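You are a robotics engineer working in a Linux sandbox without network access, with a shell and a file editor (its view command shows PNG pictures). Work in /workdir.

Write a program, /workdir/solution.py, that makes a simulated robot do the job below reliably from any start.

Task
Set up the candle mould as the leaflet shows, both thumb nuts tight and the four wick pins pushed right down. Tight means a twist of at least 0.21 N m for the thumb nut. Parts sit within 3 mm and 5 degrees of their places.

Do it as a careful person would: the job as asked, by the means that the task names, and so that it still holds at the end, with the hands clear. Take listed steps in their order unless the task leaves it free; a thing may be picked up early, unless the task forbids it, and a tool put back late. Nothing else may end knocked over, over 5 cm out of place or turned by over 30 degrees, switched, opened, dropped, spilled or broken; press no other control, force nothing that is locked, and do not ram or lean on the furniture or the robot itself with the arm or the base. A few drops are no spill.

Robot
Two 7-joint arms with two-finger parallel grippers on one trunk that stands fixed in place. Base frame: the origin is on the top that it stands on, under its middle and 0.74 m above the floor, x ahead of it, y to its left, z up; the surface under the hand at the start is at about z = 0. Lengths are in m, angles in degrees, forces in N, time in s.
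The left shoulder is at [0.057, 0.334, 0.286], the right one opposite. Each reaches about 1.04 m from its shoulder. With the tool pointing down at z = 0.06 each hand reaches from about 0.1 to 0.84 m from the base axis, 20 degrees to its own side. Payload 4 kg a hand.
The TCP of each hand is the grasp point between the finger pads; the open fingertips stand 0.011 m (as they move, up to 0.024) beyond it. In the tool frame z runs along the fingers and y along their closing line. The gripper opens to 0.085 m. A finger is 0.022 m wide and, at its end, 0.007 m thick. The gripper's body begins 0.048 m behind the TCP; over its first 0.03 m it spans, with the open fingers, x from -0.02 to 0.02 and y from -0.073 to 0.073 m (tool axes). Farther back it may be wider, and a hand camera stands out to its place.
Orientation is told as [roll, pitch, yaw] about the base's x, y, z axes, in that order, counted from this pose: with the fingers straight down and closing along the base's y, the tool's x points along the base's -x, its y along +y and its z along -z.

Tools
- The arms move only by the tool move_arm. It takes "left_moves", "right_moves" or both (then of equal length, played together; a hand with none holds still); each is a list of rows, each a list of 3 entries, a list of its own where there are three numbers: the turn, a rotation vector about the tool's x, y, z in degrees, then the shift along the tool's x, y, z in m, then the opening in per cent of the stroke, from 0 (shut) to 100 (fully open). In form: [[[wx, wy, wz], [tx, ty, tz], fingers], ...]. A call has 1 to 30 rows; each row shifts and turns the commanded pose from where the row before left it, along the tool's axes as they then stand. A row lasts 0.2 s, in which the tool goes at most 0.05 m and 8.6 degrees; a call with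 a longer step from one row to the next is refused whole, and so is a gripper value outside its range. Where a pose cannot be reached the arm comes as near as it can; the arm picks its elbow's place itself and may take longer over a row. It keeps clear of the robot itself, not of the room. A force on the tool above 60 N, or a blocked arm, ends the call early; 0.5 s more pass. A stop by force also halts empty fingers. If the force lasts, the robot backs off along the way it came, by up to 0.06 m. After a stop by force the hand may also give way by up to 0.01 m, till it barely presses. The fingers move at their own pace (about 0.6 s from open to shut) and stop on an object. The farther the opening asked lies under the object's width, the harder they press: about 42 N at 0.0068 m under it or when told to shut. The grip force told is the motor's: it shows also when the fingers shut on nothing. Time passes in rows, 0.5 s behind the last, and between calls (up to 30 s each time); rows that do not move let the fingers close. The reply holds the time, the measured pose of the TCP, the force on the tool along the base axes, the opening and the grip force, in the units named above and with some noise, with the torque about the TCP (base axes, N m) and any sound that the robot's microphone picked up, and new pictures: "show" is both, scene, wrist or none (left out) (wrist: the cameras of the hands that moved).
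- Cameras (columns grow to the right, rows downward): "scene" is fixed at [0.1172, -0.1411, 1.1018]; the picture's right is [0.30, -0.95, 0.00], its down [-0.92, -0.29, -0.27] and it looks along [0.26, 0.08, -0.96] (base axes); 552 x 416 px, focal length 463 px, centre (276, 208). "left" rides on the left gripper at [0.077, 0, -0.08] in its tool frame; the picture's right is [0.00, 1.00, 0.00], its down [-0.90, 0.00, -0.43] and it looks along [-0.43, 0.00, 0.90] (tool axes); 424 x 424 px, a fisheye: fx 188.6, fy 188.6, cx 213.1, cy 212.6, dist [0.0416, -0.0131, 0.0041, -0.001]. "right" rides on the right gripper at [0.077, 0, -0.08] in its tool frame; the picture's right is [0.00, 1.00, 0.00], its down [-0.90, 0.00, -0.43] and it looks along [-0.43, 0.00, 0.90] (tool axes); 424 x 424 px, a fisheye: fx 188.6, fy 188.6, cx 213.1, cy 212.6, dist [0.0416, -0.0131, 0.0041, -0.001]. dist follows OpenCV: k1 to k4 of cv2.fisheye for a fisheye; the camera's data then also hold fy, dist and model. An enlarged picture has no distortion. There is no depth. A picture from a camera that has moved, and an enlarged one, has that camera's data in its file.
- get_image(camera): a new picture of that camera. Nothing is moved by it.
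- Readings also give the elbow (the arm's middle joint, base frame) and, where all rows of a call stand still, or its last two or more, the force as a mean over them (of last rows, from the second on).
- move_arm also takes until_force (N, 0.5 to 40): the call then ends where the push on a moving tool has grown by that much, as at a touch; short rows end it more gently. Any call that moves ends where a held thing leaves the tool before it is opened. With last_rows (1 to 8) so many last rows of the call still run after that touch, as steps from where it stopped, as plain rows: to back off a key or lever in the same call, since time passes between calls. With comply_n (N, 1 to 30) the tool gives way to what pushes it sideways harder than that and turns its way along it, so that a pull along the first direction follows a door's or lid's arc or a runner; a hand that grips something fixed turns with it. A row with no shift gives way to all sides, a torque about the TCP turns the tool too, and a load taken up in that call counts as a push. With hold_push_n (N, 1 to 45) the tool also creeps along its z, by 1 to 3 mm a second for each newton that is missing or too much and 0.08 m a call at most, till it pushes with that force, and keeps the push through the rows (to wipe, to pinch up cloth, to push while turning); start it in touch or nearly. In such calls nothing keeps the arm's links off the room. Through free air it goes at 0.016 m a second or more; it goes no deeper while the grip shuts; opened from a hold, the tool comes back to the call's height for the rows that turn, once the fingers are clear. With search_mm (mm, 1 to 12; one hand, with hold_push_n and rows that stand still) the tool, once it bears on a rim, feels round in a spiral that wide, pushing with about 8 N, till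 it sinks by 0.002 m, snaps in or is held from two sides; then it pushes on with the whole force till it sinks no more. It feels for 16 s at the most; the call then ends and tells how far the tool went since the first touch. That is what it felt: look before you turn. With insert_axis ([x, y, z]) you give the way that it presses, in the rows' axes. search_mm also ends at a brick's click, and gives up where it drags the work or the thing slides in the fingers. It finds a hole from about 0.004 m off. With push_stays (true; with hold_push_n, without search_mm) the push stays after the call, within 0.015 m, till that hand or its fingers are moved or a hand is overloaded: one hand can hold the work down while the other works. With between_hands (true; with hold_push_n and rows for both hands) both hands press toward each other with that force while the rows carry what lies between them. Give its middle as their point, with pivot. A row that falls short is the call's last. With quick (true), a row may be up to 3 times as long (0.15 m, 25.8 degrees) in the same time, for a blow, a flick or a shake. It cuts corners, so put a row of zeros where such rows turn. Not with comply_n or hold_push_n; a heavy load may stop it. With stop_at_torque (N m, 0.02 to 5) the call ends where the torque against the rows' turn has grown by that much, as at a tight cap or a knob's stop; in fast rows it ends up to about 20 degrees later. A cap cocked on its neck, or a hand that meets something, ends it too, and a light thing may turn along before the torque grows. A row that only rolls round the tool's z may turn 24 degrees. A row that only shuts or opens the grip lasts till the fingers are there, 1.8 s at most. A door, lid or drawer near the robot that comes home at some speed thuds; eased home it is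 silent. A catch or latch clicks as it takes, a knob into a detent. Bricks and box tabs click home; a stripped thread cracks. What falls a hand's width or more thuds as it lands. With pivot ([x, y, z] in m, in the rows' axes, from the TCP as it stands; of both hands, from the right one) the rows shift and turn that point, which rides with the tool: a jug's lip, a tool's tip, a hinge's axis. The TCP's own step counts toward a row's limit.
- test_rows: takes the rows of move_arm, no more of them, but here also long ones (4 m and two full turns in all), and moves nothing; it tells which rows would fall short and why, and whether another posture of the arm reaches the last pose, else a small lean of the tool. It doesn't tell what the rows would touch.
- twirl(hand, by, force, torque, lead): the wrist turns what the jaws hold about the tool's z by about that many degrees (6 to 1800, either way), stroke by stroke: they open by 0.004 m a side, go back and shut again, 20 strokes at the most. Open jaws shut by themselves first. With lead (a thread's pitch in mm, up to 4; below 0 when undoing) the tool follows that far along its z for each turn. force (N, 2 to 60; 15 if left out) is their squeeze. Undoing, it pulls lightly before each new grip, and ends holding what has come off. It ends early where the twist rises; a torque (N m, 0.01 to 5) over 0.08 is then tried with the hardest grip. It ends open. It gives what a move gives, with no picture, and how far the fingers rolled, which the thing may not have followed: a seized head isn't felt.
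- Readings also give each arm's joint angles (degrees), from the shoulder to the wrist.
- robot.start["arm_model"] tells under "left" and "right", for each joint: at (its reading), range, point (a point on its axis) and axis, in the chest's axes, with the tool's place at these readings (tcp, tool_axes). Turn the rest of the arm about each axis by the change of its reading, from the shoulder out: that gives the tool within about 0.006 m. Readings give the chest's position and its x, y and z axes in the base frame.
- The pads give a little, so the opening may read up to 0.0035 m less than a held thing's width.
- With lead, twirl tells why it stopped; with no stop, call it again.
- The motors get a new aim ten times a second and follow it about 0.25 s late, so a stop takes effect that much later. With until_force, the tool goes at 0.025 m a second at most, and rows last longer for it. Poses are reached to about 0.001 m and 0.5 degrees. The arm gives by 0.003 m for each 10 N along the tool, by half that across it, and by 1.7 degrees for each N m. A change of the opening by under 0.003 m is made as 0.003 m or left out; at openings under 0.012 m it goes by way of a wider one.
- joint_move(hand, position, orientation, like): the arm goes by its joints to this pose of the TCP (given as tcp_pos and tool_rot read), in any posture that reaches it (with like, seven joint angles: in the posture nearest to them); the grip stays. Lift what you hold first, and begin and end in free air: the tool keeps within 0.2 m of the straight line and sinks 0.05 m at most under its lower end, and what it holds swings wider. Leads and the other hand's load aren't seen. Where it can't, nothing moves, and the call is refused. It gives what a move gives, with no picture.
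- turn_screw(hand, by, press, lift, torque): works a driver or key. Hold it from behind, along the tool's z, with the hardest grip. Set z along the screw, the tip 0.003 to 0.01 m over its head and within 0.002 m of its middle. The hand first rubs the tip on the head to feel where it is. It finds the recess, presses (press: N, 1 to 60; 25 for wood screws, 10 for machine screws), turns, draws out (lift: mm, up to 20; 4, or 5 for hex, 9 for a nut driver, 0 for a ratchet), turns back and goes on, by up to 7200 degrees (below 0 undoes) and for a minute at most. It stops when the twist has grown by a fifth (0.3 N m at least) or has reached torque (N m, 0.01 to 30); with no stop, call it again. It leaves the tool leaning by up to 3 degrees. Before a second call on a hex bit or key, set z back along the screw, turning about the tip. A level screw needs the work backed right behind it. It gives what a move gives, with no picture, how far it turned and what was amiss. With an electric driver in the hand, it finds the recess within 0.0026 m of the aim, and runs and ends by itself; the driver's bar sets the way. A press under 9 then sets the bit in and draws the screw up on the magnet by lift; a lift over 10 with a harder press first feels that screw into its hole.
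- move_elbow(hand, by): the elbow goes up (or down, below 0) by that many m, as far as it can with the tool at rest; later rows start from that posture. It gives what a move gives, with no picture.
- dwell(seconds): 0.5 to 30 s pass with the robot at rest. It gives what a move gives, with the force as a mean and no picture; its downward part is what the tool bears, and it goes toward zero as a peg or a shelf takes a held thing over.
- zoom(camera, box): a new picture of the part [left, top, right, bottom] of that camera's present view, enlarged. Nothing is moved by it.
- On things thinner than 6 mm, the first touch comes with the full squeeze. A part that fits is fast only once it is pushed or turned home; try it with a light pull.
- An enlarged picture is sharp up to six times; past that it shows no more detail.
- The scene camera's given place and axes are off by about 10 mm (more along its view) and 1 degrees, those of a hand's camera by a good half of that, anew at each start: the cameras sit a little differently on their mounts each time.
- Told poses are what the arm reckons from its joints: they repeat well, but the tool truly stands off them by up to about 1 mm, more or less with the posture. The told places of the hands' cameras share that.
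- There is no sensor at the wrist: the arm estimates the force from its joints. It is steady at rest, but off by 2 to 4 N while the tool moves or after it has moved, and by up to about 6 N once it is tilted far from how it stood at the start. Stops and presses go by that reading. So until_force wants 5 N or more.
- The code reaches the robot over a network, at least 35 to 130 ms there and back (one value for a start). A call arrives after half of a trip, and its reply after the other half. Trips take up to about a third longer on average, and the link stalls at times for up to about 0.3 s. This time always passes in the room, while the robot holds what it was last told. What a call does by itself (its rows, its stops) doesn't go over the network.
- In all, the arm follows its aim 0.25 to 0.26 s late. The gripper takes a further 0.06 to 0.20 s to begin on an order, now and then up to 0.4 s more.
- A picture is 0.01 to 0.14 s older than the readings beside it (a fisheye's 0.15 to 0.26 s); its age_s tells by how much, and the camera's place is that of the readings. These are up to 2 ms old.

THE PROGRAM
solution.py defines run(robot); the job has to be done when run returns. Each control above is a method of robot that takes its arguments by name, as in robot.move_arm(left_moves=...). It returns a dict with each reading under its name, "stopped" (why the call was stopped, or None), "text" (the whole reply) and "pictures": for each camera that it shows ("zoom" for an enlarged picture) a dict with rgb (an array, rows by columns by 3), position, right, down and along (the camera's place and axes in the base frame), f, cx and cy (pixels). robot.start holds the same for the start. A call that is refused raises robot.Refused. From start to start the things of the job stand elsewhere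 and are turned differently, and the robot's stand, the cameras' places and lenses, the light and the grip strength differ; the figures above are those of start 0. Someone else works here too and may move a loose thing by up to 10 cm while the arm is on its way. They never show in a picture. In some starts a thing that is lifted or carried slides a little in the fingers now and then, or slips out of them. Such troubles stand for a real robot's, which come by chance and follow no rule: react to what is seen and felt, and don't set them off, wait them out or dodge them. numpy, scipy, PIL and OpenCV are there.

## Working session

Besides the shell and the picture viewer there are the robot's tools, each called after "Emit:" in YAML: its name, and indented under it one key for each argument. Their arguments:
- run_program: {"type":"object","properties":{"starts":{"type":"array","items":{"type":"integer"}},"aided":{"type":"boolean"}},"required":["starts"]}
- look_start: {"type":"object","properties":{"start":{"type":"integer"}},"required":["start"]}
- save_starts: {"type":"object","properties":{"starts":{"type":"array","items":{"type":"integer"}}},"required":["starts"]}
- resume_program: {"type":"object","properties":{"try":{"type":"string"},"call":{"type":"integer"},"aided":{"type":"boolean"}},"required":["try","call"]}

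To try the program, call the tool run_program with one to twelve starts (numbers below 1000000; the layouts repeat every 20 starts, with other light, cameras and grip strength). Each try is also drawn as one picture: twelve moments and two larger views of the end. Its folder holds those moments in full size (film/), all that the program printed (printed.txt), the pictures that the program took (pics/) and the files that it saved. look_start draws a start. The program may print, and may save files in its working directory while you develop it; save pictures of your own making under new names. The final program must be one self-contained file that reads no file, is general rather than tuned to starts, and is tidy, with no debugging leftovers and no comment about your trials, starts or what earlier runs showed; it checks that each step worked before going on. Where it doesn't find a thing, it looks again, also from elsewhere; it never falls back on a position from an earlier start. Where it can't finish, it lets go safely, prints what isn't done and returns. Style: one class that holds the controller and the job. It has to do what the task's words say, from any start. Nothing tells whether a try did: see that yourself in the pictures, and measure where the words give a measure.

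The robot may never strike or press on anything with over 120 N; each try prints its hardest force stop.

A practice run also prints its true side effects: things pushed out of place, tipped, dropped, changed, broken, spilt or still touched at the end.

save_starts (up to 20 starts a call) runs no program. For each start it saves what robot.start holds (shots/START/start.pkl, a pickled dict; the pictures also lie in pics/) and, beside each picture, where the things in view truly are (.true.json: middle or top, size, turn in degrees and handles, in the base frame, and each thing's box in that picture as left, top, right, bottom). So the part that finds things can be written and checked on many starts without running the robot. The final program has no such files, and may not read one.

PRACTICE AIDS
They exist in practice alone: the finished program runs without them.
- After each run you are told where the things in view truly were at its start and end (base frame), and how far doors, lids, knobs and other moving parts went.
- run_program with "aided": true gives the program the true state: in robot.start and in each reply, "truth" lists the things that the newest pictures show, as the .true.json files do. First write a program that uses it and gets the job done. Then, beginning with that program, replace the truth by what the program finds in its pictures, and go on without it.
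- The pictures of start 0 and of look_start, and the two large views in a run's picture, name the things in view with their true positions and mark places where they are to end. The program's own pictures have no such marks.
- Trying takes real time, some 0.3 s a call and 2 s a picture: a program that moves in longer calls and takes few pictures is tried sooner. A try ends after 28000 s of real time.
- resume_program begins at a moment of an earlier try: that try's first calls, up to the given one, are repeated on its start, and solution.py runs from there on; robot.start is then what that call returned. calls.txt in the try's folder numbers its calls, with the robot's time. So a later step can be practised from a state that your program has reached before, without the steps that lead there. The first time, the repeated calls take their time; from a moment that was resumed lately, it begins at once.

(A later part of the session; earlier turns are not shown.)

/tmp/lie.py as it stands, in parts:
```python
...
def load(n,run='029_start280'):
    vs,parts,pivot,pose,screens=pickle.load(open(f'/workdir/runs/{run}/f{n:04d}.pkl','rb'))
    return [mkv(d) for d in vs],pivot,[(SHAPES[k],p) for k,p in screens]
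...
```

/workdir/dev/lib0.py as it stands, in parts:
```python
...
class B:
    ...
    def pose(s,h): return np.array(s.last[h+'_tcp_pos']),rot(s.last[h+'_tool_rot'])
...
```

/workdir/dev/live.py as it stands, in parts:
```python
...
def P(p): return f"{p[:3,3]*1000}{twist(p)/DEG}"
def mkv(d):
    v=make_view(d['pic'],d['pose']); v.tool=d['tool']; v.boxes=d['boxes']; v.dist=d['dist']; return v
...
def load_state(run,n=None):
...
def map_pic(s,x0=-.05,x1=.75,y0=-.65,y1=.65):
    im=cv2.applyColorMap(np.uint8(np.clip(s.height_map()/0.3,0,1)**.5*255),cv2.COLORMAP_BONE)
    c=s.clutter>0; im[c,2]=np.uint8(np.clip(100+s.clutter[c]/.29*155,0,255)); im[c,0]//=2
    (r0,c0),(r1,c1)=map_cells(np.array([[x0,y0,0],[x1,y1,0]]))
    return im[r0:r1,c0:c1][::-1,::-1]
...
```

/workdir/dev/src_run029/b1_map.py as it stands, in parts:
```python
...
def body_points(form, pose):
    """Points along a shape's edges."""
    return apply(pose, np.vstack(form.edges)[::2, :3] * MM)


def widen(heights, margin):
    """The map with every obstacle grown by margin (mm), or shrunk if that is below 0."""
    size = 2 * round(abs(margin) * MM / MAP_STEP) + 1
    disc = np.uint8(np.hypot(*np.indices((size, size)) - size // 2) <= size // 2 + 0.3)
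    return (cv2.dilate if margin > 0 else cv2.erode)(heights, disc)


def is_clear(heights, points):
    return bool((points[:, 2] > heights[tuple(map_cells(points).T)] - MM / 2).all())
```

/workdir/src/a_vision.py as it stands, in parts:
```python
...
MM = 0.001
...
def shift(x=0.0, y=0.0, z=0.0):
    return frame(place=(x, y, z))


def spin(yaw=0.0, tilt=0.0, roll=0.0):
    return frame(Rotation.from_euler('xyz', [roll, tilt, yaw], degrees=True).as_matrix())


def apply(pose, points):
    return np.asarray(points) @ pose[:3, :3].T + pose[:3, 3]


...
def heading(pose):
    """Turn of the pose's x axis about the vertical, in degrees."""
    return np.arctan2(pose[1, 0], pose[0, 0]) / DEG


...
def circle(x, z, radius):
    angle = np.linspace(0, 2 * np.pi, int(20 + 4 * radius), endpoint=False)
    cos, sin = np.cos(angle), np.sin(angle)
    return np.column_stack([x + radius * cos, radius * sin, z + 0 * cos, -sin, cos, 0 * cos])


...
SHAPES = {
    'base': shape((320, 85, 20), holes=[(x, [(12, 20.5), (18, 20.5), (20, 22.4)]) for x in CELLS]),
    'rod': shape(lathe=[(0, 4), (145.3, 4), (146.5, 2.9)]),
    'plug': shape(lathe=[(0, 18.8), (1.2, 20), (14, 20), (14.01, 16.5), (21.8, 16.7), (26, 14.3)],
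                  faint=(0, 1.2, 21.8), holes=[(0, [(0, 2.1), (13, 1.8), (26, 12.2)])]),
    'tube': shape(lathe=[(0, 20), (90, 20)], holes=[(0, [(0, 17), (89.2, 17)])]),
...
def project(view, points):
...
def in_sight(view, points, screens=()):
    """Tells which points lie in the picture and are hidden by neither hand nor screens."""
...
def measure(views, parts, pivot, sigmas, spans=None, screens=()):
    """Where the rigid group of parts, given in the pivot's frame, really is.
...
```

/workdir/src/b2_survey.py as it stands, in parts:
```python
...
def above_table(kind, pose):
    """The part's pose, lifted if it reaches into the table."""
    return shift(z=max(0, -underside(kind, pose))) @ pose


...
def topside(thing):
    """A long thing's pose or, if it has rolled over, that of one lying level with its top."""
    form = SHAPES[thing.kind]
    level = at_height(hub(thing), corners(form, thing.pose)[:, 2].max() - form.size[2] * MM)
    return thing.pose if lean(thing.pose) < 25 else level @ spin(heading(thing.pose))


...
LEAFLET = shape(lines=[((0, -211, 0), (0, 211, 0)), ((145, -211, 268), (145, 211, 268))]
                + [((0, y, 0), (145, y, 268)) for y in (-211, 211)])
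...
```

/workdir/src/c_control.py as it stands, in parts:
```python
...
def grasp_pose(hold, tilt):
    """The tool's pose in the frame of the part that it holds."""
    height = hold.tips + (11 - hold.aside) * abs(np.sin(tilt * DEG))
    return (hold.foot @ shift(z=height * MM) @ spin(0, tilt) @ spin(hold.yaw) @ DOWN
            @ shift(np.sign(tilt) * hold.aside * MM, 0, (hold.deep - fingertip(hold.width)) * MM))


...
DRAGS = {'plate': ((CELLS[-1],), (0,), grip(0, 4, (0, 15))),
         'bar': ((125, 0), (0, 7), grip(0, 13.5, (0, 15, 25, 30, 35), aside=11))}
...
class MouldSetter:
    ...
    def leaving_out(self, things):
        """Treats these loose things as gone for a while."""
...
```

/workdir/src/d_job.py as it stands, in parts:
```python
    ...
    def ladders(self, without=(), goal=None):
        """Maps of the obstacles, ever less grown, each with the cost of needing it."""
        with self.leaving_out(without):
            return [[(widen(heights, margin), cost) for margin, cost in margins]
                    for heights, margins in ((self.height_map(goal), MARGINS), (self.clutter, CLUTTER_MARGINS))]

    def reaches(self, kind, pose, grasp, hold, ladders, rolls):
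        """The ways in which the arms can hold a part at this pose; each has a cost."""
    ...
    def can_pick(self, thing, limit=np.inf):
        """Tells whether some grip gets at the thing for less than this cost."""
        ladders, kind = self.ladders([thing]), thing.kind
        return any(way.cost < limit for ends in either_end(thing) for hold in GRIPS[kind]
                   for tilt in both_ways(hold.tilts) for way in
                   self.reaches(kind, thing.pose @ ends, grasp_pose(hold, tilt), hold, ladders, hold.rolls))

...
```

```bash
cd /workdir; cat > /tmp/t2.py <<'E'
exec(open('/workdir/dev/live.py').read())
s=load_state('029_start281',656); s.loose=[t for t in s.loose if t.kind!='bar']; s.beyond_reach=[]
print('leaflet',P(s.leaflet),'base',P(s.base))
t=Bag(kind='bar',askew=False,pose=above_table('bar',shift(.514,-.048,.005)@spin(-90,0,90)@shift(z=-.005))); s.loose.append(t)
kind,(along,across,hold),ladders='bar',DRAGS['bar'],s.ladders([t]); top=topside(t)
picks=[(x,y,tilt,pick) for x,y,tilt in product(*map(both_ways,(along,across,hold.tilts))) for pick in s.reaches('pin',top@shift(x*MM,y*MM),grasp_pose(hold,tilt),hold,ladders,(0,))]
print(len(picks),sorted({p[:3] for p in picks}))
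heights=np.maximum(ladders[0][-1][0],ladders[1][-2][0]); cores,part_cores=widen(heights,-6),widen(ladders[0][-1][0],-8)-0.006
outline=body_points(SHAPES[kind],t.pose)+(0,0,.003); flat=shift(*top[:2,3])@spin(heading(top))
for veer in (0,180,-15,15,165,195):
    r=[]
    for length in np.arange(.08,.41,.04):
        way=(flat@spin(veer))[:3,0]; path=[shift(*way*part) for part in np.arange(0,length+MM,.01)]; front=outline[outline@way>(outline@way).max()-.04]
        with s.leaving_out([t]): r.append(''.join('01'[int(b)] for b in (all(is_clear(cores,apply(st,front)) for st in path),all(is_clear(part_cores,apply(st,outline)) for st in path),s.can_pick(Bag(kind=kind,pose=path[-3]@t.pose),14))))
    print(veer,r)
cv2.imwrite('v/a.png',cv2.resize(map_pic(s,.2,.75,-.5,.5),None,fx=2,fy=2))
E
python /tmp/t2.py
```

```text
leaflet [510.6 -29.8   0. ][-0.  -0.  -0.2] base [385.4 -61.4  -0.1][-0.  -0.  92.7]
4 [(-125, -7, 0), (0, -7, 0)]
0 ['000', '000', '000', '000', '001', '001', '001', '001', '000']
180 ['000', '000', '000', '000', '000', '001', '001', '001', '001']
-15 ['000', '000', '000', '000', '000', '000', '000', '000', '000']
15 ['000', '000', '000', '000', '001', '001', '000', '001', '000']
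165 ['000', '000', '000', '000', '000', '001', '001', '001', '001']
195 ['000', '000', '001', '001', '001', '001', '001', '001', '001']
```

View /workdir/v/a.png

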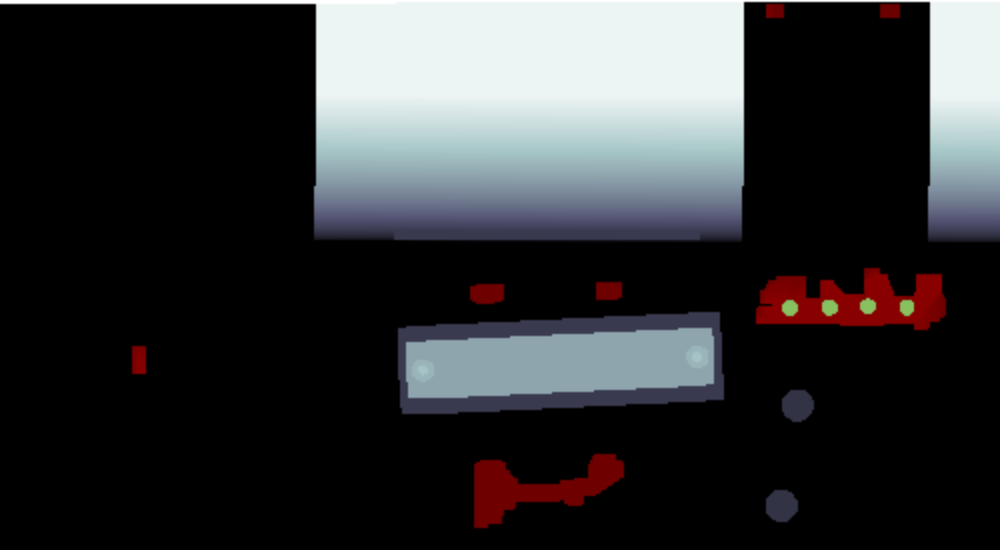

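```bash
cd /workdir; grep -E "fit locate bar" runs/029_start281/log.txt | awk '{print $4,$(NF-1)}' | uniq -w5 | tr '\n' ' '; cat > /tmp/t3.py <<'E'
exec(open('/workdir/dev/live.py').read())
s=load_state('029_start281',656)
ims=[]
for f in sorted(glob.glob('runs/029_start281/chart0[0-2]*.pkl'))[-8:]+sorted(glob.glob('runs/029_start281/chart0[78]*.pkl'))[:6]:
    vs,_=pickle.load(open(f,'rb'))
    for d in vs[1:]:
        v=mkv(d); c=apply(s.leaflet,(0,.16,0.0)); p=project(v,c)
        if (abs(p-212)<120).all() and in_sight(v,c[None])[0]:
            im=v.rgb[:,:,::-1].copy()
            for u in project(v,body_points(LEAFLET,s.leaflet)[::3]): cv2.circle(im,tuple(int(x) for x in u),1,(0,0,255),-1)
            cv2.putText(im,f[-8:-4]+str(np.rint(v.pose[:3,3]*1000)),(5,20),0,.5,(0,255,0)); ims.append(im); break
print(len(ims)); cv2.imwrite('v/a.png',np.hstack(ims[:2]+ims[-2:]))
E
python /tmp/t3.py
```

```text
#197 m0.93 #202 m0.88 #238 m0.49 #664 m0.46 #676 m0.53 #691 m0.32 #738 m0.47 #767 m0.51 #800 m0.52 #833 m0.53 8
```

View /workdir/v/a.png

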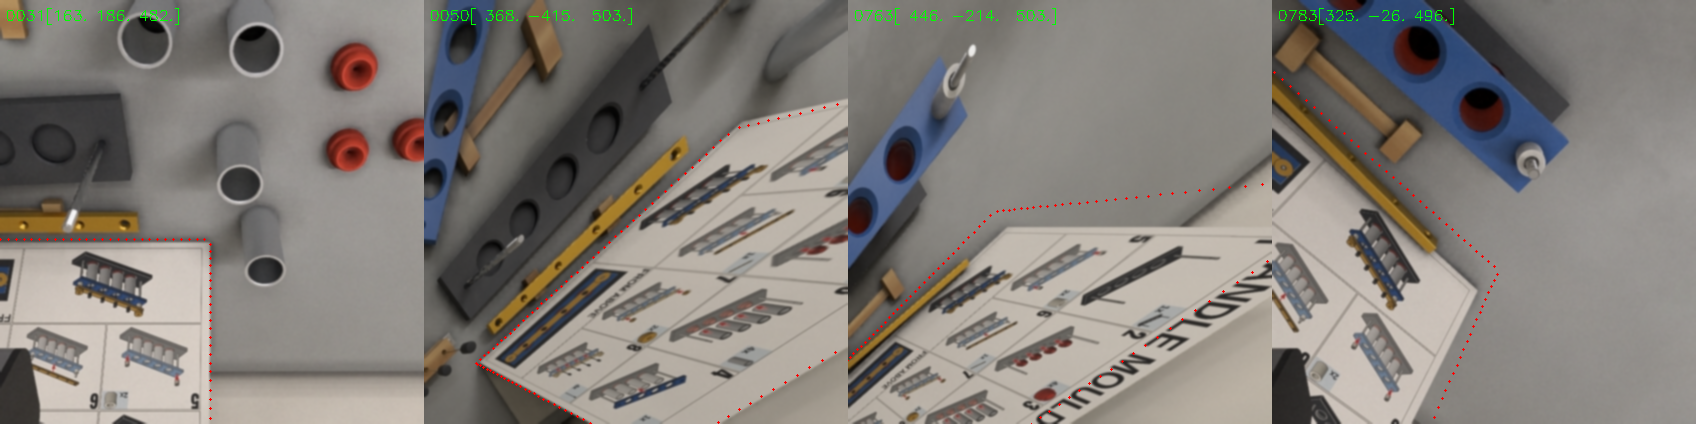

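```bash
cd /workdir; cat > /tmp/t4.py <<'E'
exec(open('/workdir/dev/live.py').read())
for run in ('029_start281','029_start280','029_start287','029_start289','029_start285','028_start261','028_start272','025_start163'):
    s=load_state(run,int(sorted(glob.glob(f'runs/{run}/state*.pkl'))[0][-8:-4])); n0=int(sorted(glob.glob(f'runs/{run}/state*.pkl'))[0][-8:-4])
    fs=[f for f in sorted(glob.glob(f'runs/{run}/chart*.pkl')) if int(f[-8:-4])>n0][:16]
    out=[]
    for a,b in zip(fs,fs[1:]):
        if int(b[-8:-4])-int(a[-8:-4])>16: continue
        views=[mkv(pickle.load(open(f,'rb'))[0][0]) for f in (a,b)]
        r=measure(views,[(LEAFLET,np.eye(4))],s.leaflet,(30,30,.1,.01,.01,3),(30,20,0,0,0,4)); d=inv(s.leaflet)@r.pose
        out.append(f"{b[-8:-4]}:{d[0,3]*1000:.0f},{d[1,3]*1000:.0f},{heading(d):.1f} m{r.match:.2f}/{r.count}")
    print(run,' | '.join(out[:7]),flush=True)
E
python /tmp/t4.py
```

```text
029_start281 0234:16,-0,0.5 m0.86/286 | 0314:17,-3,0.7 m0.90/249 | 0480:16,-1,0.6 m0.87/236 | 0605:16,0,0.7 m0.86/234 | 0724:27,-1,-1.8 m0.82/249 | 0734:27,-1,-1.6 m0.84/231 | 0750:27,0,-1.9 m0.89/276
029_start280 0525:1,-1,0.2 m0.95/318 | 0538:1,-1,0.2 m0.85/284 | 0576:0,-1,0.2 m0.88/265 | 0586:1,0,0.3 m0.88/218 | 0648:1,-1,0.2 m0.89/263 | 0658:1,-0,0.3 m0.97/239 | 0668:1,-0,0.4 m0.87/158
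029_start287 0373:0,-1,-0.0 m0.90/191 | 0524:0,0,0.1 m0.92/304 | 0537:0,-0,0.0 m0.89/297 | 0575:1,-1,0.1 m0.89/301 | 0673:0,0,0.3 m0.93/244
029_start289 0244:-0,-1,-0.2 m0.79/187 | 0426:-1,-1,-0.2 m0.79/193 | 0616:-0,0,-0.1 m0.91/288 | 0705:2,1,-0.3 m0.88/176
029_start285 0232:1,1,0.3 m0.81/112 | 0341:-0,0,-0.0 m0.80/210 | 0574:1,-0,0.0 m0.92/184 | 0819:0,-0,-0.0 m0.94/271
028_start261 0147:1,-0,0.3 m0.88/189 | 0292:-0,1,0.3 m0.90/286
028_start272 0413:12,4,-4.6 m0.62/159 | 0423:19,10,-7.9 m0.92/195 | 0437:18,8,-7.5 m0.94/190 | 0447:18,8,-7.2 m0.92/185 | 0460:19,10,-7.8 m0.95/258 | 0473:18,8,-7.2 m0.66/209 | 0486:18,8,-7.0 m0.64/141
025_start163 0108:1,-1,-0.1 m0.94/267
```

```bash
cd /workdir && ls && ls dev src && wc -l src/*.py && cat build.sh && cat dev/ed.py
```

```text
build.sh
dev
pics
runs
shots
solution.py
src
start0
t_truth.py
v
dev:
ba.py
brief.sh
ctl0.py
d_explore.py
ed.py
ex1.py
ex2.py
ex3.py
lib0.py
live.py
mock.py
mont.py
off.py
par1.pkl
res.sh
src_run024
src_run028
src_run028b
src_run029
stats.py
sv.py
t1.py
t10.py
t11.py
t12.py
t13.py
t14.py
t15.py
t16.py
t17.py
t18.py
t19.py
t2.py
t20.py
t21.py
t22.py
t23.py
t24.py
t25.py
t26.py
t27.py
t28.py
t29.py
t3.py
t30.py
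t31.py
t32.py
t33.py
t34.py
t35.py
t36.py
t37.py
t38.py
t39.py
t4.py
t41.py
t42.py
t43.py
t44.py
t45.py
t46.py
t47.py
t48.py
t5.py
t6.py
t7.py
t7b.py
t8.py
t9.py
tail.py
vis.py
x_drag.py
x_drop.py
x_fast.py
x_force.py
x_nut.py
x_slip.py

src:
a_vision.py
b1_map.py
b2_survey.py
c_control.py
d_job.py
   429 src/a_vision.py
    37 src/b1_map.py
   431 src/b2_survey.py
   454 src/c_control.py
   814 src/d_job.py
  2165 total
#!/bin/sh
cat src/*.py "$@" > solution.py && python -c "import ast;ast.parse(open('solution.py').read())"
def sub(f,a,b,n=1):
    s=open(f).read(); assert s.count(a)>=1,(f,a); assert n!=1 or s.count(a)==1,(f,a,s.count(a)); open(f,'w').write(s.replace(a,b))
A,C,D,B='src/a_vision.py','src/c_control.py','src/d_job.py','src/b2_survey.py'
```

```bash
cd /workdir && sed -n 1,420p src/d_job.py
```

```text
    def look_at(self, arm, thing, span):
        """Enlarged views of a loose thing and of span (mm) round it: of each half too, if it is long."""
        points, reach = body_points(SHAPES[thing.kind], thing.pose), 0.025 if is_racked(thing) else 0.2
        views = [self.zoom(arm, points[norm(points - hub(thing)[:3, 3], axis=1) < reach], span * MM)]
        return views + [self.zoom(arm, apply(thing.pose, np.array([(0, 0, 0.01), (x, 0, 0.01)])), 0.03)
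                        for x in (-0.12, 0.12) if thing.kind in LONG]

    def locate(self, arm, thing, span):
        """Measures a loose thing within span (mm) of where it was; tells whether it is there."""
        form, long, views = SHAPES[thing.kind], thing.kind in LONG, self.look_at(arm, thing, span)
        pivot = topside(thing) if long else hub(thing)
        if long:
            sigmas, spans = (5, 5, 5, 3 if thing.kind == 'plate' else 0.5, 1, 3), (span, span, span, 0, 0, span / 5)
        else:
            sigmas = (5, 5, *np.minimum(leeway(thing), (1.5, 2, 2, 8)))
            spans = (span, span, 0, 0, 0, sigmas[5] / 2)
        # A long part looks much the same when it has been shifted by one hole.
        starts = [pivot] + [pivot @ shift(way * (CELLS[1] - CELLS[0]) * MM) for way in (-1, 1)] * long
        with self.leaving_out([thing]):
            found, *others = [measure(views, [(form, inv(pivot) @ thing.pose)], start, sigmas, spans, self.scene())
                              for start in starts]
        if found.match < max([0.5] + [other.match for other in others]) or found.count < 15:
            return False
        if is_racked(thing):
            thing.pose = shift(*found.pose[:2, 3], thing.pose[2, 3]) @ spin(heading(thing.pose))
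        else:
            pose = found.pose @ inv(pivot) @ thing.pose
            thing.pose = pose if thing.kind == 'pin' else above_table(thing.kind, pose)
        return True

    def look_round(self, thing):
        """Measures a long thing that has been found anew: the bar from its sides too, as it may have rolled over."""
        if thing.kind != 'bar':
            self.locate(self.go_over(thing.pose), thing, 12)
            return
        views = []
        for side in (0, -0.17, 0.17):
            with suppress(Trouble):
                views += self.look_at(self.go_over(thing.pose @ shift(y=side)), thing, 12)[1:]
        with self.leaving_out([thing]):
            fit_roll(views, thing, self.scene())

    def locate_base(self, arm, spots):
        """Measures the mould, with closer looks at the spots (its own mm)."""
        screens = bodies(self.loose)
        if arm.held:
            screens.append((SHAPES[arm.held.kind], self.tool(arm) @ arm.held.in_hand))
        views = [self.zoom(arm, corners(SHAPES['base'], self.base), 0.005)]
        views += [self.zoom(arm, apply(self.base, np.array(spot) * MM), 0.035) for spot in spots]
        level = shift(*self.base[:2, 3]) @ spin(heading(self.base))
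        found = max((measure(views, parts, level, (5, 5, 0.3, 0.002, 0.002, 2), spans, screens)
                     for parts in self.stages() for spans in ((7, 7, 0, 0, 0, 1.5), None)), key=lambda fitted: fitted.match)
        if found.match < 0.33 or found.count < 60:
            self.lost.append(('base', self.base))
            raise Trouble('the mould is not where it was')
        self.base = found.pose

    def look_in_hand(self, arm):
        """Measures how the held part sits between the fingers, searching ever wider; tells if it was made out."""
        thing, tool = arm.held, self.tool(arm)
        form, pose = SHAPES[thing.kind], tool @ thing.in_hand
        points = body_points(form, pose)
        if thing.kind in LONG:
            points = points[apply(inv(tool), points)[:, 0] > -0.06]
        views = [self.zoom(arm, points, 0.008)]
        pivot = tool @ shift(z=(fingertip(thing.width) - 8) * MM)
        sigmas, searches = (3, 0.3, 3, 0.5, 3, 0.4), (None, (3, 0, 4, 0, 3, 0), (8, 0, 14, 0, 14, 0))
        if thing.kind == 'pin':
            pivot, sigmas, searches = pose @ shift(z=PIN_HEAD), (0.1, 0.3, 3, 0.7, 0.01, 0.01), [(0, 0, 6, 1.5, 0, 0)]
        best = Bag(pose=pivot, match=0.35)
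        for spans in searches:
            found = measure(views, [(form, inv(pivot) @ pose)], pivot, sigmas, spans, self.scene())
            if found.match > best.match + 0.1 and found.count > 25:
                best = found
            if best.match > 0.75:
                break
        thing.in_hand = inv(tool) @ best.pose @ inv(pivot) @ pose
        return best.match > 0.5 or thing.kind == 'pin'

    def look_at_tip(self, arm, pose):
        """Measures how a held pin has swung between the pads, from near this pose and against three backgrounds."""
        head, views = arm.held.in_hand @ shift(z=PIN_HEAD), []
        for side in (-0.01, 0.01, 0):
            self.move(arm, pose @ shift(y=side), step=0.02)
            views.append(self.zoom(arm, apply(self.tool(arm), arm.held.in_hand[:3, 3]), 0.042))
        arm.held.in_hand = head @ spin(0, pin_swing(views, head)) @ shift(z=-PIN_HEAD)

    def inspect(self, arm, kind, seat):
        """The pose of a part that has been let go at its seat, though perhaps not yet right down."""
        form, proud = SHAPES[kind], PROUD.get(kind, 0)
        pose = shift(z=proud * MM) @ self.base @ seat
        points = body_points(form, pose)
        views = [self.zoom(arm, points[points[:, 2] > points[:, 2].max() - 0.03], 0.008 + proud * MM)]
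        found = measure(views, [(form, np.eye(4))], pose, (1.5, 1.5, 1 + proud, 0.3, 0.3, 0.2),
                        (2, 2, 1.4 * proud, 0, 0, 0), self.scene())
        return found.pose if found.match > 0.5 else None

    # ------------------------------------------------------------ survey

    def chart(self, arm):
        tiles = [self.view(arm, [left, top, left + 140, top + 140]) for top in (25, 135) for left in (20, 142, 264)]
        limbs = []
        for other in self.arms:
            pose, points, _ = self.forward(other, self.joints(other))
            chain = [points[1] * (1, 1, 0), points[1], points[3], apply(pose, (0, 0, -WRIST))]
            chain += [pose[:3, 3]] * (other is not arm)
            limbs += [point for ends in zip(chain, chain[1:]) for point in np.linspace(*ends, 12)]
        return make_chart(self.view(arm), tiles, limbs)

    def tour(self, charts, stations):
        """Adds a chart from high above each station, or from as near as the arm gets, and yields after each."""
        for side, ahead, left in stations:
            arm, wanted = self.arms[side < 0], at_height(self.bench @ shift(ahead, left), 0.42)
            way = self.home(arm)[:3, 3] - wanted[:3, 3]
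            poses = (shift(*(way * part)) @ wanted @ spin(yaw * side) @ DOWN
                     for part, yaw in product(np.arange(0, 1, 0.1), (45, 90, 0, 135, -45)))
            pose = next((pose for pose in poses if self.posture(arm, pose) is not None), None)
            if pose is not None and not arm.held and all(apart(pose, chart.whole.tool) > 0.06 for chart in charts):
                with suppress(Trouble):
                    self.travel(arm, pose)
                    self.fingers(arm, 85)
                    charts.append(self.chart(arm))
                    yield

    @staticmethod
    def home(arm):
        return shift(0.25, 0.19 * arm.side, 0.42) @ spin(0, -10) @ DOWN

    def first_look(self):
        """Raises both hands, calibrates their cameras and finds how the bench lies before the robot."""
        for arm in self.arms:
            self.move(arm, self.home(arm), rest=0)
        for arm in self.arms:
            for yaw in (0, 40, 80):
                self.swing(arm, self.home(arm) @ spin(-yaw * arm.side))
                if self.calibrate(arm):
                    break
        charts = [self.chart(arm) for arm in self.arms]
        for kind, behind in (('bar', 0.0), ('base', 0.1)):
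            for thing in find_things(charts, kind, 1):
                self.bench = shift(*thing.pose[:2, 3]) @ spin(heading(thing.pose) % 180 - 90) @ shift(behind)
                self.wall = self.bench @ shift(x=0.17)
                return charts
        self.bench = shift(x=0.3)
        return charts

    def missing(self, kind):
        """How many parts of this kind are neither on the mould nor known to lie loose."""
        kinds = [other for other, _ in self.built] + [self.placed] + [thing.kind for thing in self.loose]
        return len(SEATS[kind].places) - kinds.count(kind)

    def survey(self):
        """Looks from one place after another till the mould and all its parts are found, and maps the rest."""
        charts = self.first_look()
        for _ in self.tour(charts, STATIONS):
            if len(charts) > 3 and (self.base is not None or self.find_base(charts)):
                self.take_stock(charts)
                for kind in filter(self.missing, SEATS) if len(charts) > 4 else ():
                    if kind not in LONG and self.examine(kind, self.suspects(charts, kind, True), 20):
                        self.take_stock(charts)
                if not any(map(self.missing, SEATS)):
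                    break
        if self.base is None:
            raise Trouble('the base is not to be seen')

    def find_base(self, charts):
        bases = find_things(charts, 'base', 1)
        if self.built:
            bases = [confirm(charts, Bag(kind='base', pose=pose, contrast=1), parts, ()) for parts in self.stages()
                     for pose in [self.base] + [base.pose @ spin(yaw) for base in bases for yaw in (0, 180)]]
            bases = [base for base in bases if base.match > 0.45]
        if bases:
            pose = max(bases, key=lambda base: base.match).pose
            self.base = pose @ spin(180 * (self.base is not None and pose[:3, 0] @ self.base[:3, 0] < 0))
        return bool(bases)

    def find_missing(self, charts, kind):
        built = [Bag(kind=other, pose=self.base @ seat_pose(other, place)) for other, place in self.built]
        self.loose += find_things(charts, kind, self.missing(kind), [Bag(kind='base', pose=self.base)] + built + self.loose)

    def outlines(self):
        leaflet = [] if self.leaflet is None else [(LEAFLET, self.leaflet)]
        return [body_points(form, pose) for form, pose in self.scene() + leaflet] + self.stand()

    def take_stock(self, charts):
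        """Finds the parts as they are laid out, the furniture, and what else stands on the table."""
        for kind in filter(self.missing, list(LOOKS)[1:]):
            self.find_missing(charts, kind)
        pins = [thing for thing in self.loose if thing.kind == 'pin']
        pins = [pin for pin in pins if in_rack(pin, pins)]
        if self.leaflet is None and len(pins) > 1:
            self.leaflet, self.wall = find_furniture(charts, pins)
            self.bench[:3, :3] = self.wall[:3, :3]
        self.rests = [thing.pose for thing in self.loose if thing.kind in LONG]
        self.clutter, self.table = clutter_heights(charts, self.outlines())
        for thing in [Bag(kind='base', pose=self.base)] + self.loose:
            radius, top = STANDS.get(thing.kind, (0.17 if thing.kind == 'base' else 0.05, 1))
            self.table |= around(thing.pose, radius)
            np.minimum(self.clutter, top, out=self.clutter, where=around(thing.pose, radius))

    def suspects(self, charts, kind, anywhere):
        """Spots that may hold a missing part, told by its shape or colour or as new; as a rule on bare table only."""
        least = (0.25 if anywhere else 0.5) * LOOKS[kind].full
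        spots = [thing.pose for thing in round_candidates(charts, kind) if thing.contrast > least]
        if kind != 'pin':
            blobs = (clutter_heights(charts, self.outlines())[0] > 0) & (widen(self.clutter, 6) == 0)
            spots += blob_places(charts, kind, blobs)
        elif self.built:
            bearing, shaft = np.maximum(self.height_map(), self.clutter) + 0.015, np.linspace((0, 0, -PIN_HEAD), 0, 40)
            spots = [head for head in fallen_pins(charts, self.outlines()) if not is_clear(bearing, apply(head, shaft))] + spots
        else:
            pins = [hub(thing) @ frame(self.bench[:3, :3]) for thing in self.loose if thing.kind == kind]
            spots = [pin @ shift(y=side * 0.039) for pin in pins for side in (-1, 1)] + spots
        bare = widen(np.uint8(self.table), -20)
        areas = [bare] + [widen(bare, 80) - bare] * anywhere
        return [spot for area in areas for spot in spots if area[tuple(map_cells(spot[:3, 3]))]]

    def make_out(self, kind, spot, floor):
        """The part that is at this spot, or None; a doubtful one is looked at from three sides."""
        screens = [(form, pose) for form, pose in self.scene() if form is not SHAPES['base']]
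        if lean(spot) > 1:
            views, thing = [], Bag(kind=kind, pose=spot @ shift(z=-PIN_HEAD), askew=True)
        else:
            views = [self.zoom(self.go_over(spot), spot[:3, 3], 0.07 if kind == 'tube' else 0.055)]
            thing = identify(views[0], kind, spot[:3, 3], floor, screens)
        # Any two straight edges may pass for a lying tube.
        if thing and (thing.askew or kind == 'tube' and lean(thing.pose) > 20):
            points = body_points(SHAPES[kind], thing.pose)
            while len(views) < 3:
                views.append(self.zoom(self.go_over(shift(*points.mean(0)), views), points, 0.025))
            return thing if triangulate(views, thing, screens) else None
        return thing

    def examine(self, kind, spots, steepest=180):
        """Looks closely at a few of the spots for missing parts, and notes those that lean no more than this."""
        heights, looks, before = self.height_map(), 0, len(self.loose)
        taken = [hub(Bag(kind=kind, pose=pose)) for form, pose in self.scene() if form is SHAPES[kind]]
        # What has twice been found where no hand gets at it may only look like a part.
        taken += [hub(thing) for thing in self.beyond_reach[:-1] if thing.kind == kind]
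        for spot in spots:
            if looks == 3 or not self.missing(kind):
                break
            tried = taken + [old for other, old in self.looked_at if other == kind]
            buried = heights[tuple(map_cells(spot[:3, 3]))] > (0.18 if kind == 'pin' else 0.15)
            if buried or any(apart(spot, pose) < 0.016 for pose in tried):
                continue
            self.looked_at.append((kind, spot))
            with suppress(Trouble):
                thing = self.make_out(kind, spot, np.median(heights[around(spot, 0.012)]))
                looks += 1
                if thing and lean(thing.pose) <= steepest and all(norm((hub(thing) - pose)[:3, 3]) > 0.011 for pose in taken):
                    self.loose.append(thing)
                    taken.append(hub(thing))
                    self.clutter[around(hub(thing), 0.025)] = 0
        return len(self.loose) > before

    def seek(self, kind, near):
        """Looks for the mould or for a missing part, first where it was last and then ever farther off."""
        charts, self.looked_at = [], []
        if kind not in (*LONG, 'base') and self.examine(kind, [near]):
            return
        stations = sorted(STATIONS, key=lambda station: apart(self.bench @ shift(*station[1:]), near))
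        stack = [body_points(form, self.base @ place) for form, place in self.assembly()[1:]]
        for _ in self.tour(charts, stations):
            del charts[:-6]
            if kind in LONG:
                charts[-1].seen &= past_outlines(charts[-1], stack)
            if len(charts) > 1:
                if kind in LONG:
                    self.find_missing(charts, kind)
                    for thing in [thing for thing in self.loose if thing.kind == kind]:
                        self.look_round(thing)
                elif kind != 'base':
                    spots = self.suspects(charts, kind, len(charts) > 4)
                    self.examine(kind, sorted(spots, key=lambda spot: apart(spot, near) > 0.3))
                if self.find_base(charts) if kind == 'base' else not self.missing(kind):
                    return

    # ---------------------------------------------------------- planning

    def ladders(self, without=(), goal=None):
        """Maps of the obstacles, ever less grown, each with the cost of needing it."""
        with self.leaving_out(without):
            return [[(widen(heights, margin), cost) for margin, cost in margins]
                    for heights, margins in ((self.height_map(goal), MARGINS), (self.clutter, CLUTTER_MARGINS))]

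    def reaches(self, kind, pose, grasp, hold, ladders, rolls):
        """The ways in which the arms can hold a part at this pose; each has a cost."""
        opened = np.vstack([hand_points(hold.width), hand_points(hold.width + 2 * FINGER_ROOM)])
        middle, ways = shift(z=SHAPES[kind].size[2] / 2 * MM), []
        for yaw, roll in product(range(0, 360, 180 if kind in LONG else 10), both_ways(rolls)):
            turned = spin(yaw) @ middle @ spin(0, 0, roll) @ inv(middle)
            tool = pose @ turned @ grasp
            if not all(is_clear(ladder[-1][0], apply(tool, opened[::9])) for ladder in ladders):
                continue
            above = self.hover(tool, tool[2, 3] - underside(kind, pose))
            postures = [(arm, low, high) for arm in self.arms for low in [self.posture(arm, tool)] if low is not None
                        for high in [self.posture(arm, above)] if high is not None and abs(high - low).max() < 1.5]
            points = apply(tool, opened if postures else opened[:1])
            squeeze = sum(next((cost for grown, cost in ladder if is_clear(grown, points)), np.inf)
                          for ladder in ladders)
            for arm, low, high in postures if squeeze < np.inf else ():
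                failures = sum(10 if norm(twist(inv(tool) @ tried)) < 0.4 else 3 for other, tried in self.failed
                               if arm is other and norm((tool - tried)[:3, 3]) < 0.03)
                ways.append(Bag(arm=arm, turned=turned, tool=tool, above=above, joints=high,
                                cost=squeeze + abs(roll) / 4 + failures + 2 * (abs(low[6]) > 2.6)))
        return ways

    def can_pick(self, thing, limit=np.inf):
        """Tells whether some grip gets at the thing for less than this cost."""
        ladders, kind = self.ladders([thing]), thing.kind
        return any(way.cost < limit for ends in either_end(thing) for hold in GRIPS[kind]
                   for tilt in both_ways(hold.tilts) for way in
                   self.reaches(kind, thing.pose @ ends, grasp_pose(hold, tilt), hold, ladders, hold.rolls))

    def plan(self, things, goal, seating):
        """The best way to bring one of the things to the goal pose, or None."""
        kind, best = things[0].kind, None
        around_goal = self.ladders(things * (len(things) == 1), goal)
        choices = [(thing, ends, ladders) for thing in things for ladders in [self.ladders([thing])]
                   for ends in either_end(thing)]
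        holds = [(tilt, hold) for hold in GRIPS[kind] if hold.seats or not seating for tilt in both_ways(hold.tilts)]
        for tilt, hold in sorted(holds, key=lambda pair: abs(pair[0])):
            if best and best.cost < abs(tilt) / 5 + 2 * (tilt != best.tilt):
                continue
            grasp = grasp_pose(hold, tilt)
            puts = self.reaches(kind, goal, grasp, hold, around_goal, (0,))
            for thing, ends, ladders in choices if puts else ():
                for pick in self.reaches(kind, thing.pose @ ends, grasp, hold, ladders, hold.rolls):
                    arm = pick.arm
                    approach = abs(pick.joints - self.joints(arm)).max() / 3 + 0.7 * arm.parked
                    for put in (put for put in puts if put.arm is arm):
                        cost = abs(tilt) / 5 + pick.cost + put.cost + approach + abs(put.joints - pick.joints).max() / 3
                        cost += abs(put.joints[6]) * (kind == 'nut')
                        if best is None or cost < best.cost:
                            best = Bag(cost=cost, arm=arm, thing=thing, hold=hold, tilt=tilt, grasp=grasp, pick=pick,
                                       turned=ends @ pick.turned, put=put, spot=None if seating else goal)
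        return best

    def open_spots(self, kind, rests, near, shun):
        """Well spread poses on open table for a part: first those nearest to the poses near, but not to the mast."""
        heights = widen(np.maximum(self.height_map(), self.clutter), 26 if kind in LONG else 45)
        for pose, size in [(self.base, (380, 200, 1)), *((pose, (250, 130, 1)) for pose in self.rests),
                           *((hub(thing), (260, 260, 1)) for thing in shun)]:
            raise_map(heights, corners(shape(size), pose), 1)
        spots = [at_height(self.bench @ shift(x, y), 0) @ rest
                 for rest, x, y in product(rests, np.arange(-0.32, 0.1, 0.04), np.arange(-0.5, 0.5, 0.04))]
        spots = [spot for spot in spots for outline in [body_points(SHAPES[kind], spot)[::5]]
                 if outline[:, 0].min() > 0.1 and is_clear(heights, outline * (1, 1, 0))]
        chosen = []
        spots.sort(key=lambda spot: sum(apart(spot, pose) for pose in near) - 4 * min(norm(spot[:2, 3]), 0.24))
        for spot in spots:
            if all(apart(spot, other) > 0.07 or norm(twist(inv(spot) @ other)) > 1 for other in chosen):
                chosen.append(spot)
        return chosen[:70]

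    def plan_by_table(self, thing, seat, shun=()):
        """A way to set the thing down where the next grip brings it on toward its seat, or None.

        A part that cannot be stood up in one go is laid on its side first; a long one that is on its side is tipped.
        """
        kind, plans = thing.kind, []
        prop = PROPPED if kind in LONG and lean(thing.pose) > 45 else np.eye(4)
        upright = [spin(yaw) for yaw in (90, 45, 135, 0)] if kind in LONG else [np.eye(4)]
        lying = [] if kind in LONG else [pose for pose in lying_poses(kind, 90) if lean(pose) < 100]
        for rests in [upright] * (kind != 'pin' and lean(thing.pose) < 135) + [lying]:
            for tried, spot in enumerate(self.open_spots(kind, rests, (seat, thing.pose), shun)):
                seating = rests is upright or kind == 'pin'
                with self.leaving_out([thing]):
                    onward = self.plan([Bag(kind=kind, pose=spot)], seat if seating else shift(*spot[:2, 3]), seating)
                plan = onward and onward.pick.cost < 4 and self.plan([thing], spot @ prop, False)
                if plan:
                    plan.cost += onward.cost + 5
                    plans.append(plan)
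                if len(plans) == 3 or plans and tried > 12:
                    break
            if plans:
                return min(plans, key=lambda plan: plan.cost)
        return None

    def plan_room(self, thing):
        """A way to move the loose neighbour that shuts the thing in, or None."""
        def distance(other):
            return norm((body_points(SHAPES[other.kind], other.pose) - hub(thing)[:3, 3])[:, :2], axis=1).min()

        for other in sorted((other for other in self.loose if other is not thing and other.kind != 'pin'), key=distance)[:3]:
            with self.leaving_out([other]):
                helps = self.can_pick(thing)
            plan = helps and self.plan_by_table(other, self.base @ seat_pose(other.kind, 0), [thing])
            if plan:
                return plan
        return None

    def plan_drag(self, thing):
        """A way to slide a long thing lengthwise into the open under the shut fingertips, or None."""
        kind, (along, across, hold), ladders = thing.kind, DRAGS[thing.kind], self.ladders([thing])
        heights, hand = np.maximum(ladders[0][-1][0], ladders[1][-2][0]), hand_points(0)
        cores, part_cores = widen(heights, -6), widen(ladders[0][-1][0], -8) - 0.006
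        outline = body_points(SHAPES[kind], thing.pose) + (0, 0, 0.003)
        top = topside(thing)
        flat = shift(*top[:2, 3]) @ spin(heading(top))
        rest = flat if lean(thing.pose) < 70 else thing.pose
        # The hand sinks as the thing comes off what it leans on, or if it slides off the thing.
        sinking = np.outer(hand[:, 2] < -0.03, (0, 0, outline[:, 2].max()))
        picks = [pick for x, y, tilt in product(*map(both_ways, (along, across, hold.tilts))) for pick in self.reaches(
            'pin', top @ shift(x * MM, y * MM), grasp_pose(hold, tilt), hold, ladders, (0,))]
        for veer, length in product((0, 180, -15, 15, 165, 195), np.arange(0.08, 0.41, 0.04)) if picks else ():
            way = (flat @ spin(veer))[:3, 0]
            path = [shift(*way * part) for part in np.arange(0, length + MM, 0.01)]
            front = outline[outline @ way > (outline @ way).max() - 0.04]
            with self.leaving_out([thing]):
                helps = all(is_clear(cores, apply(step, front)) and is_clear(part_cores, apply(step, outline))
                            for step in path) and self.can_pick(Bag(kind=kind, pose=path[-3] @ rest), 14)
            ranks = [(pick.cost + lean(inv(top) @ pick.tool @ DOWN) / 10 - 40 * pick.tool[:3, 3] @ way, pick)
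                     for pick in picks * helps]
            for cost, pick in sorted(ranks, key=lambda pair: pair[0]):
                if all(self.posture(pick.arm, step @ pick.tool) is not None
                       and is_clear(heights, apply(step @ pick.tool, hand) - sinking) for step in path[::-2]):
                    return Bag(cost=cost, arm=pick.arm, thing=thing, hold=None, pick=pick, slide=path[-1])
```

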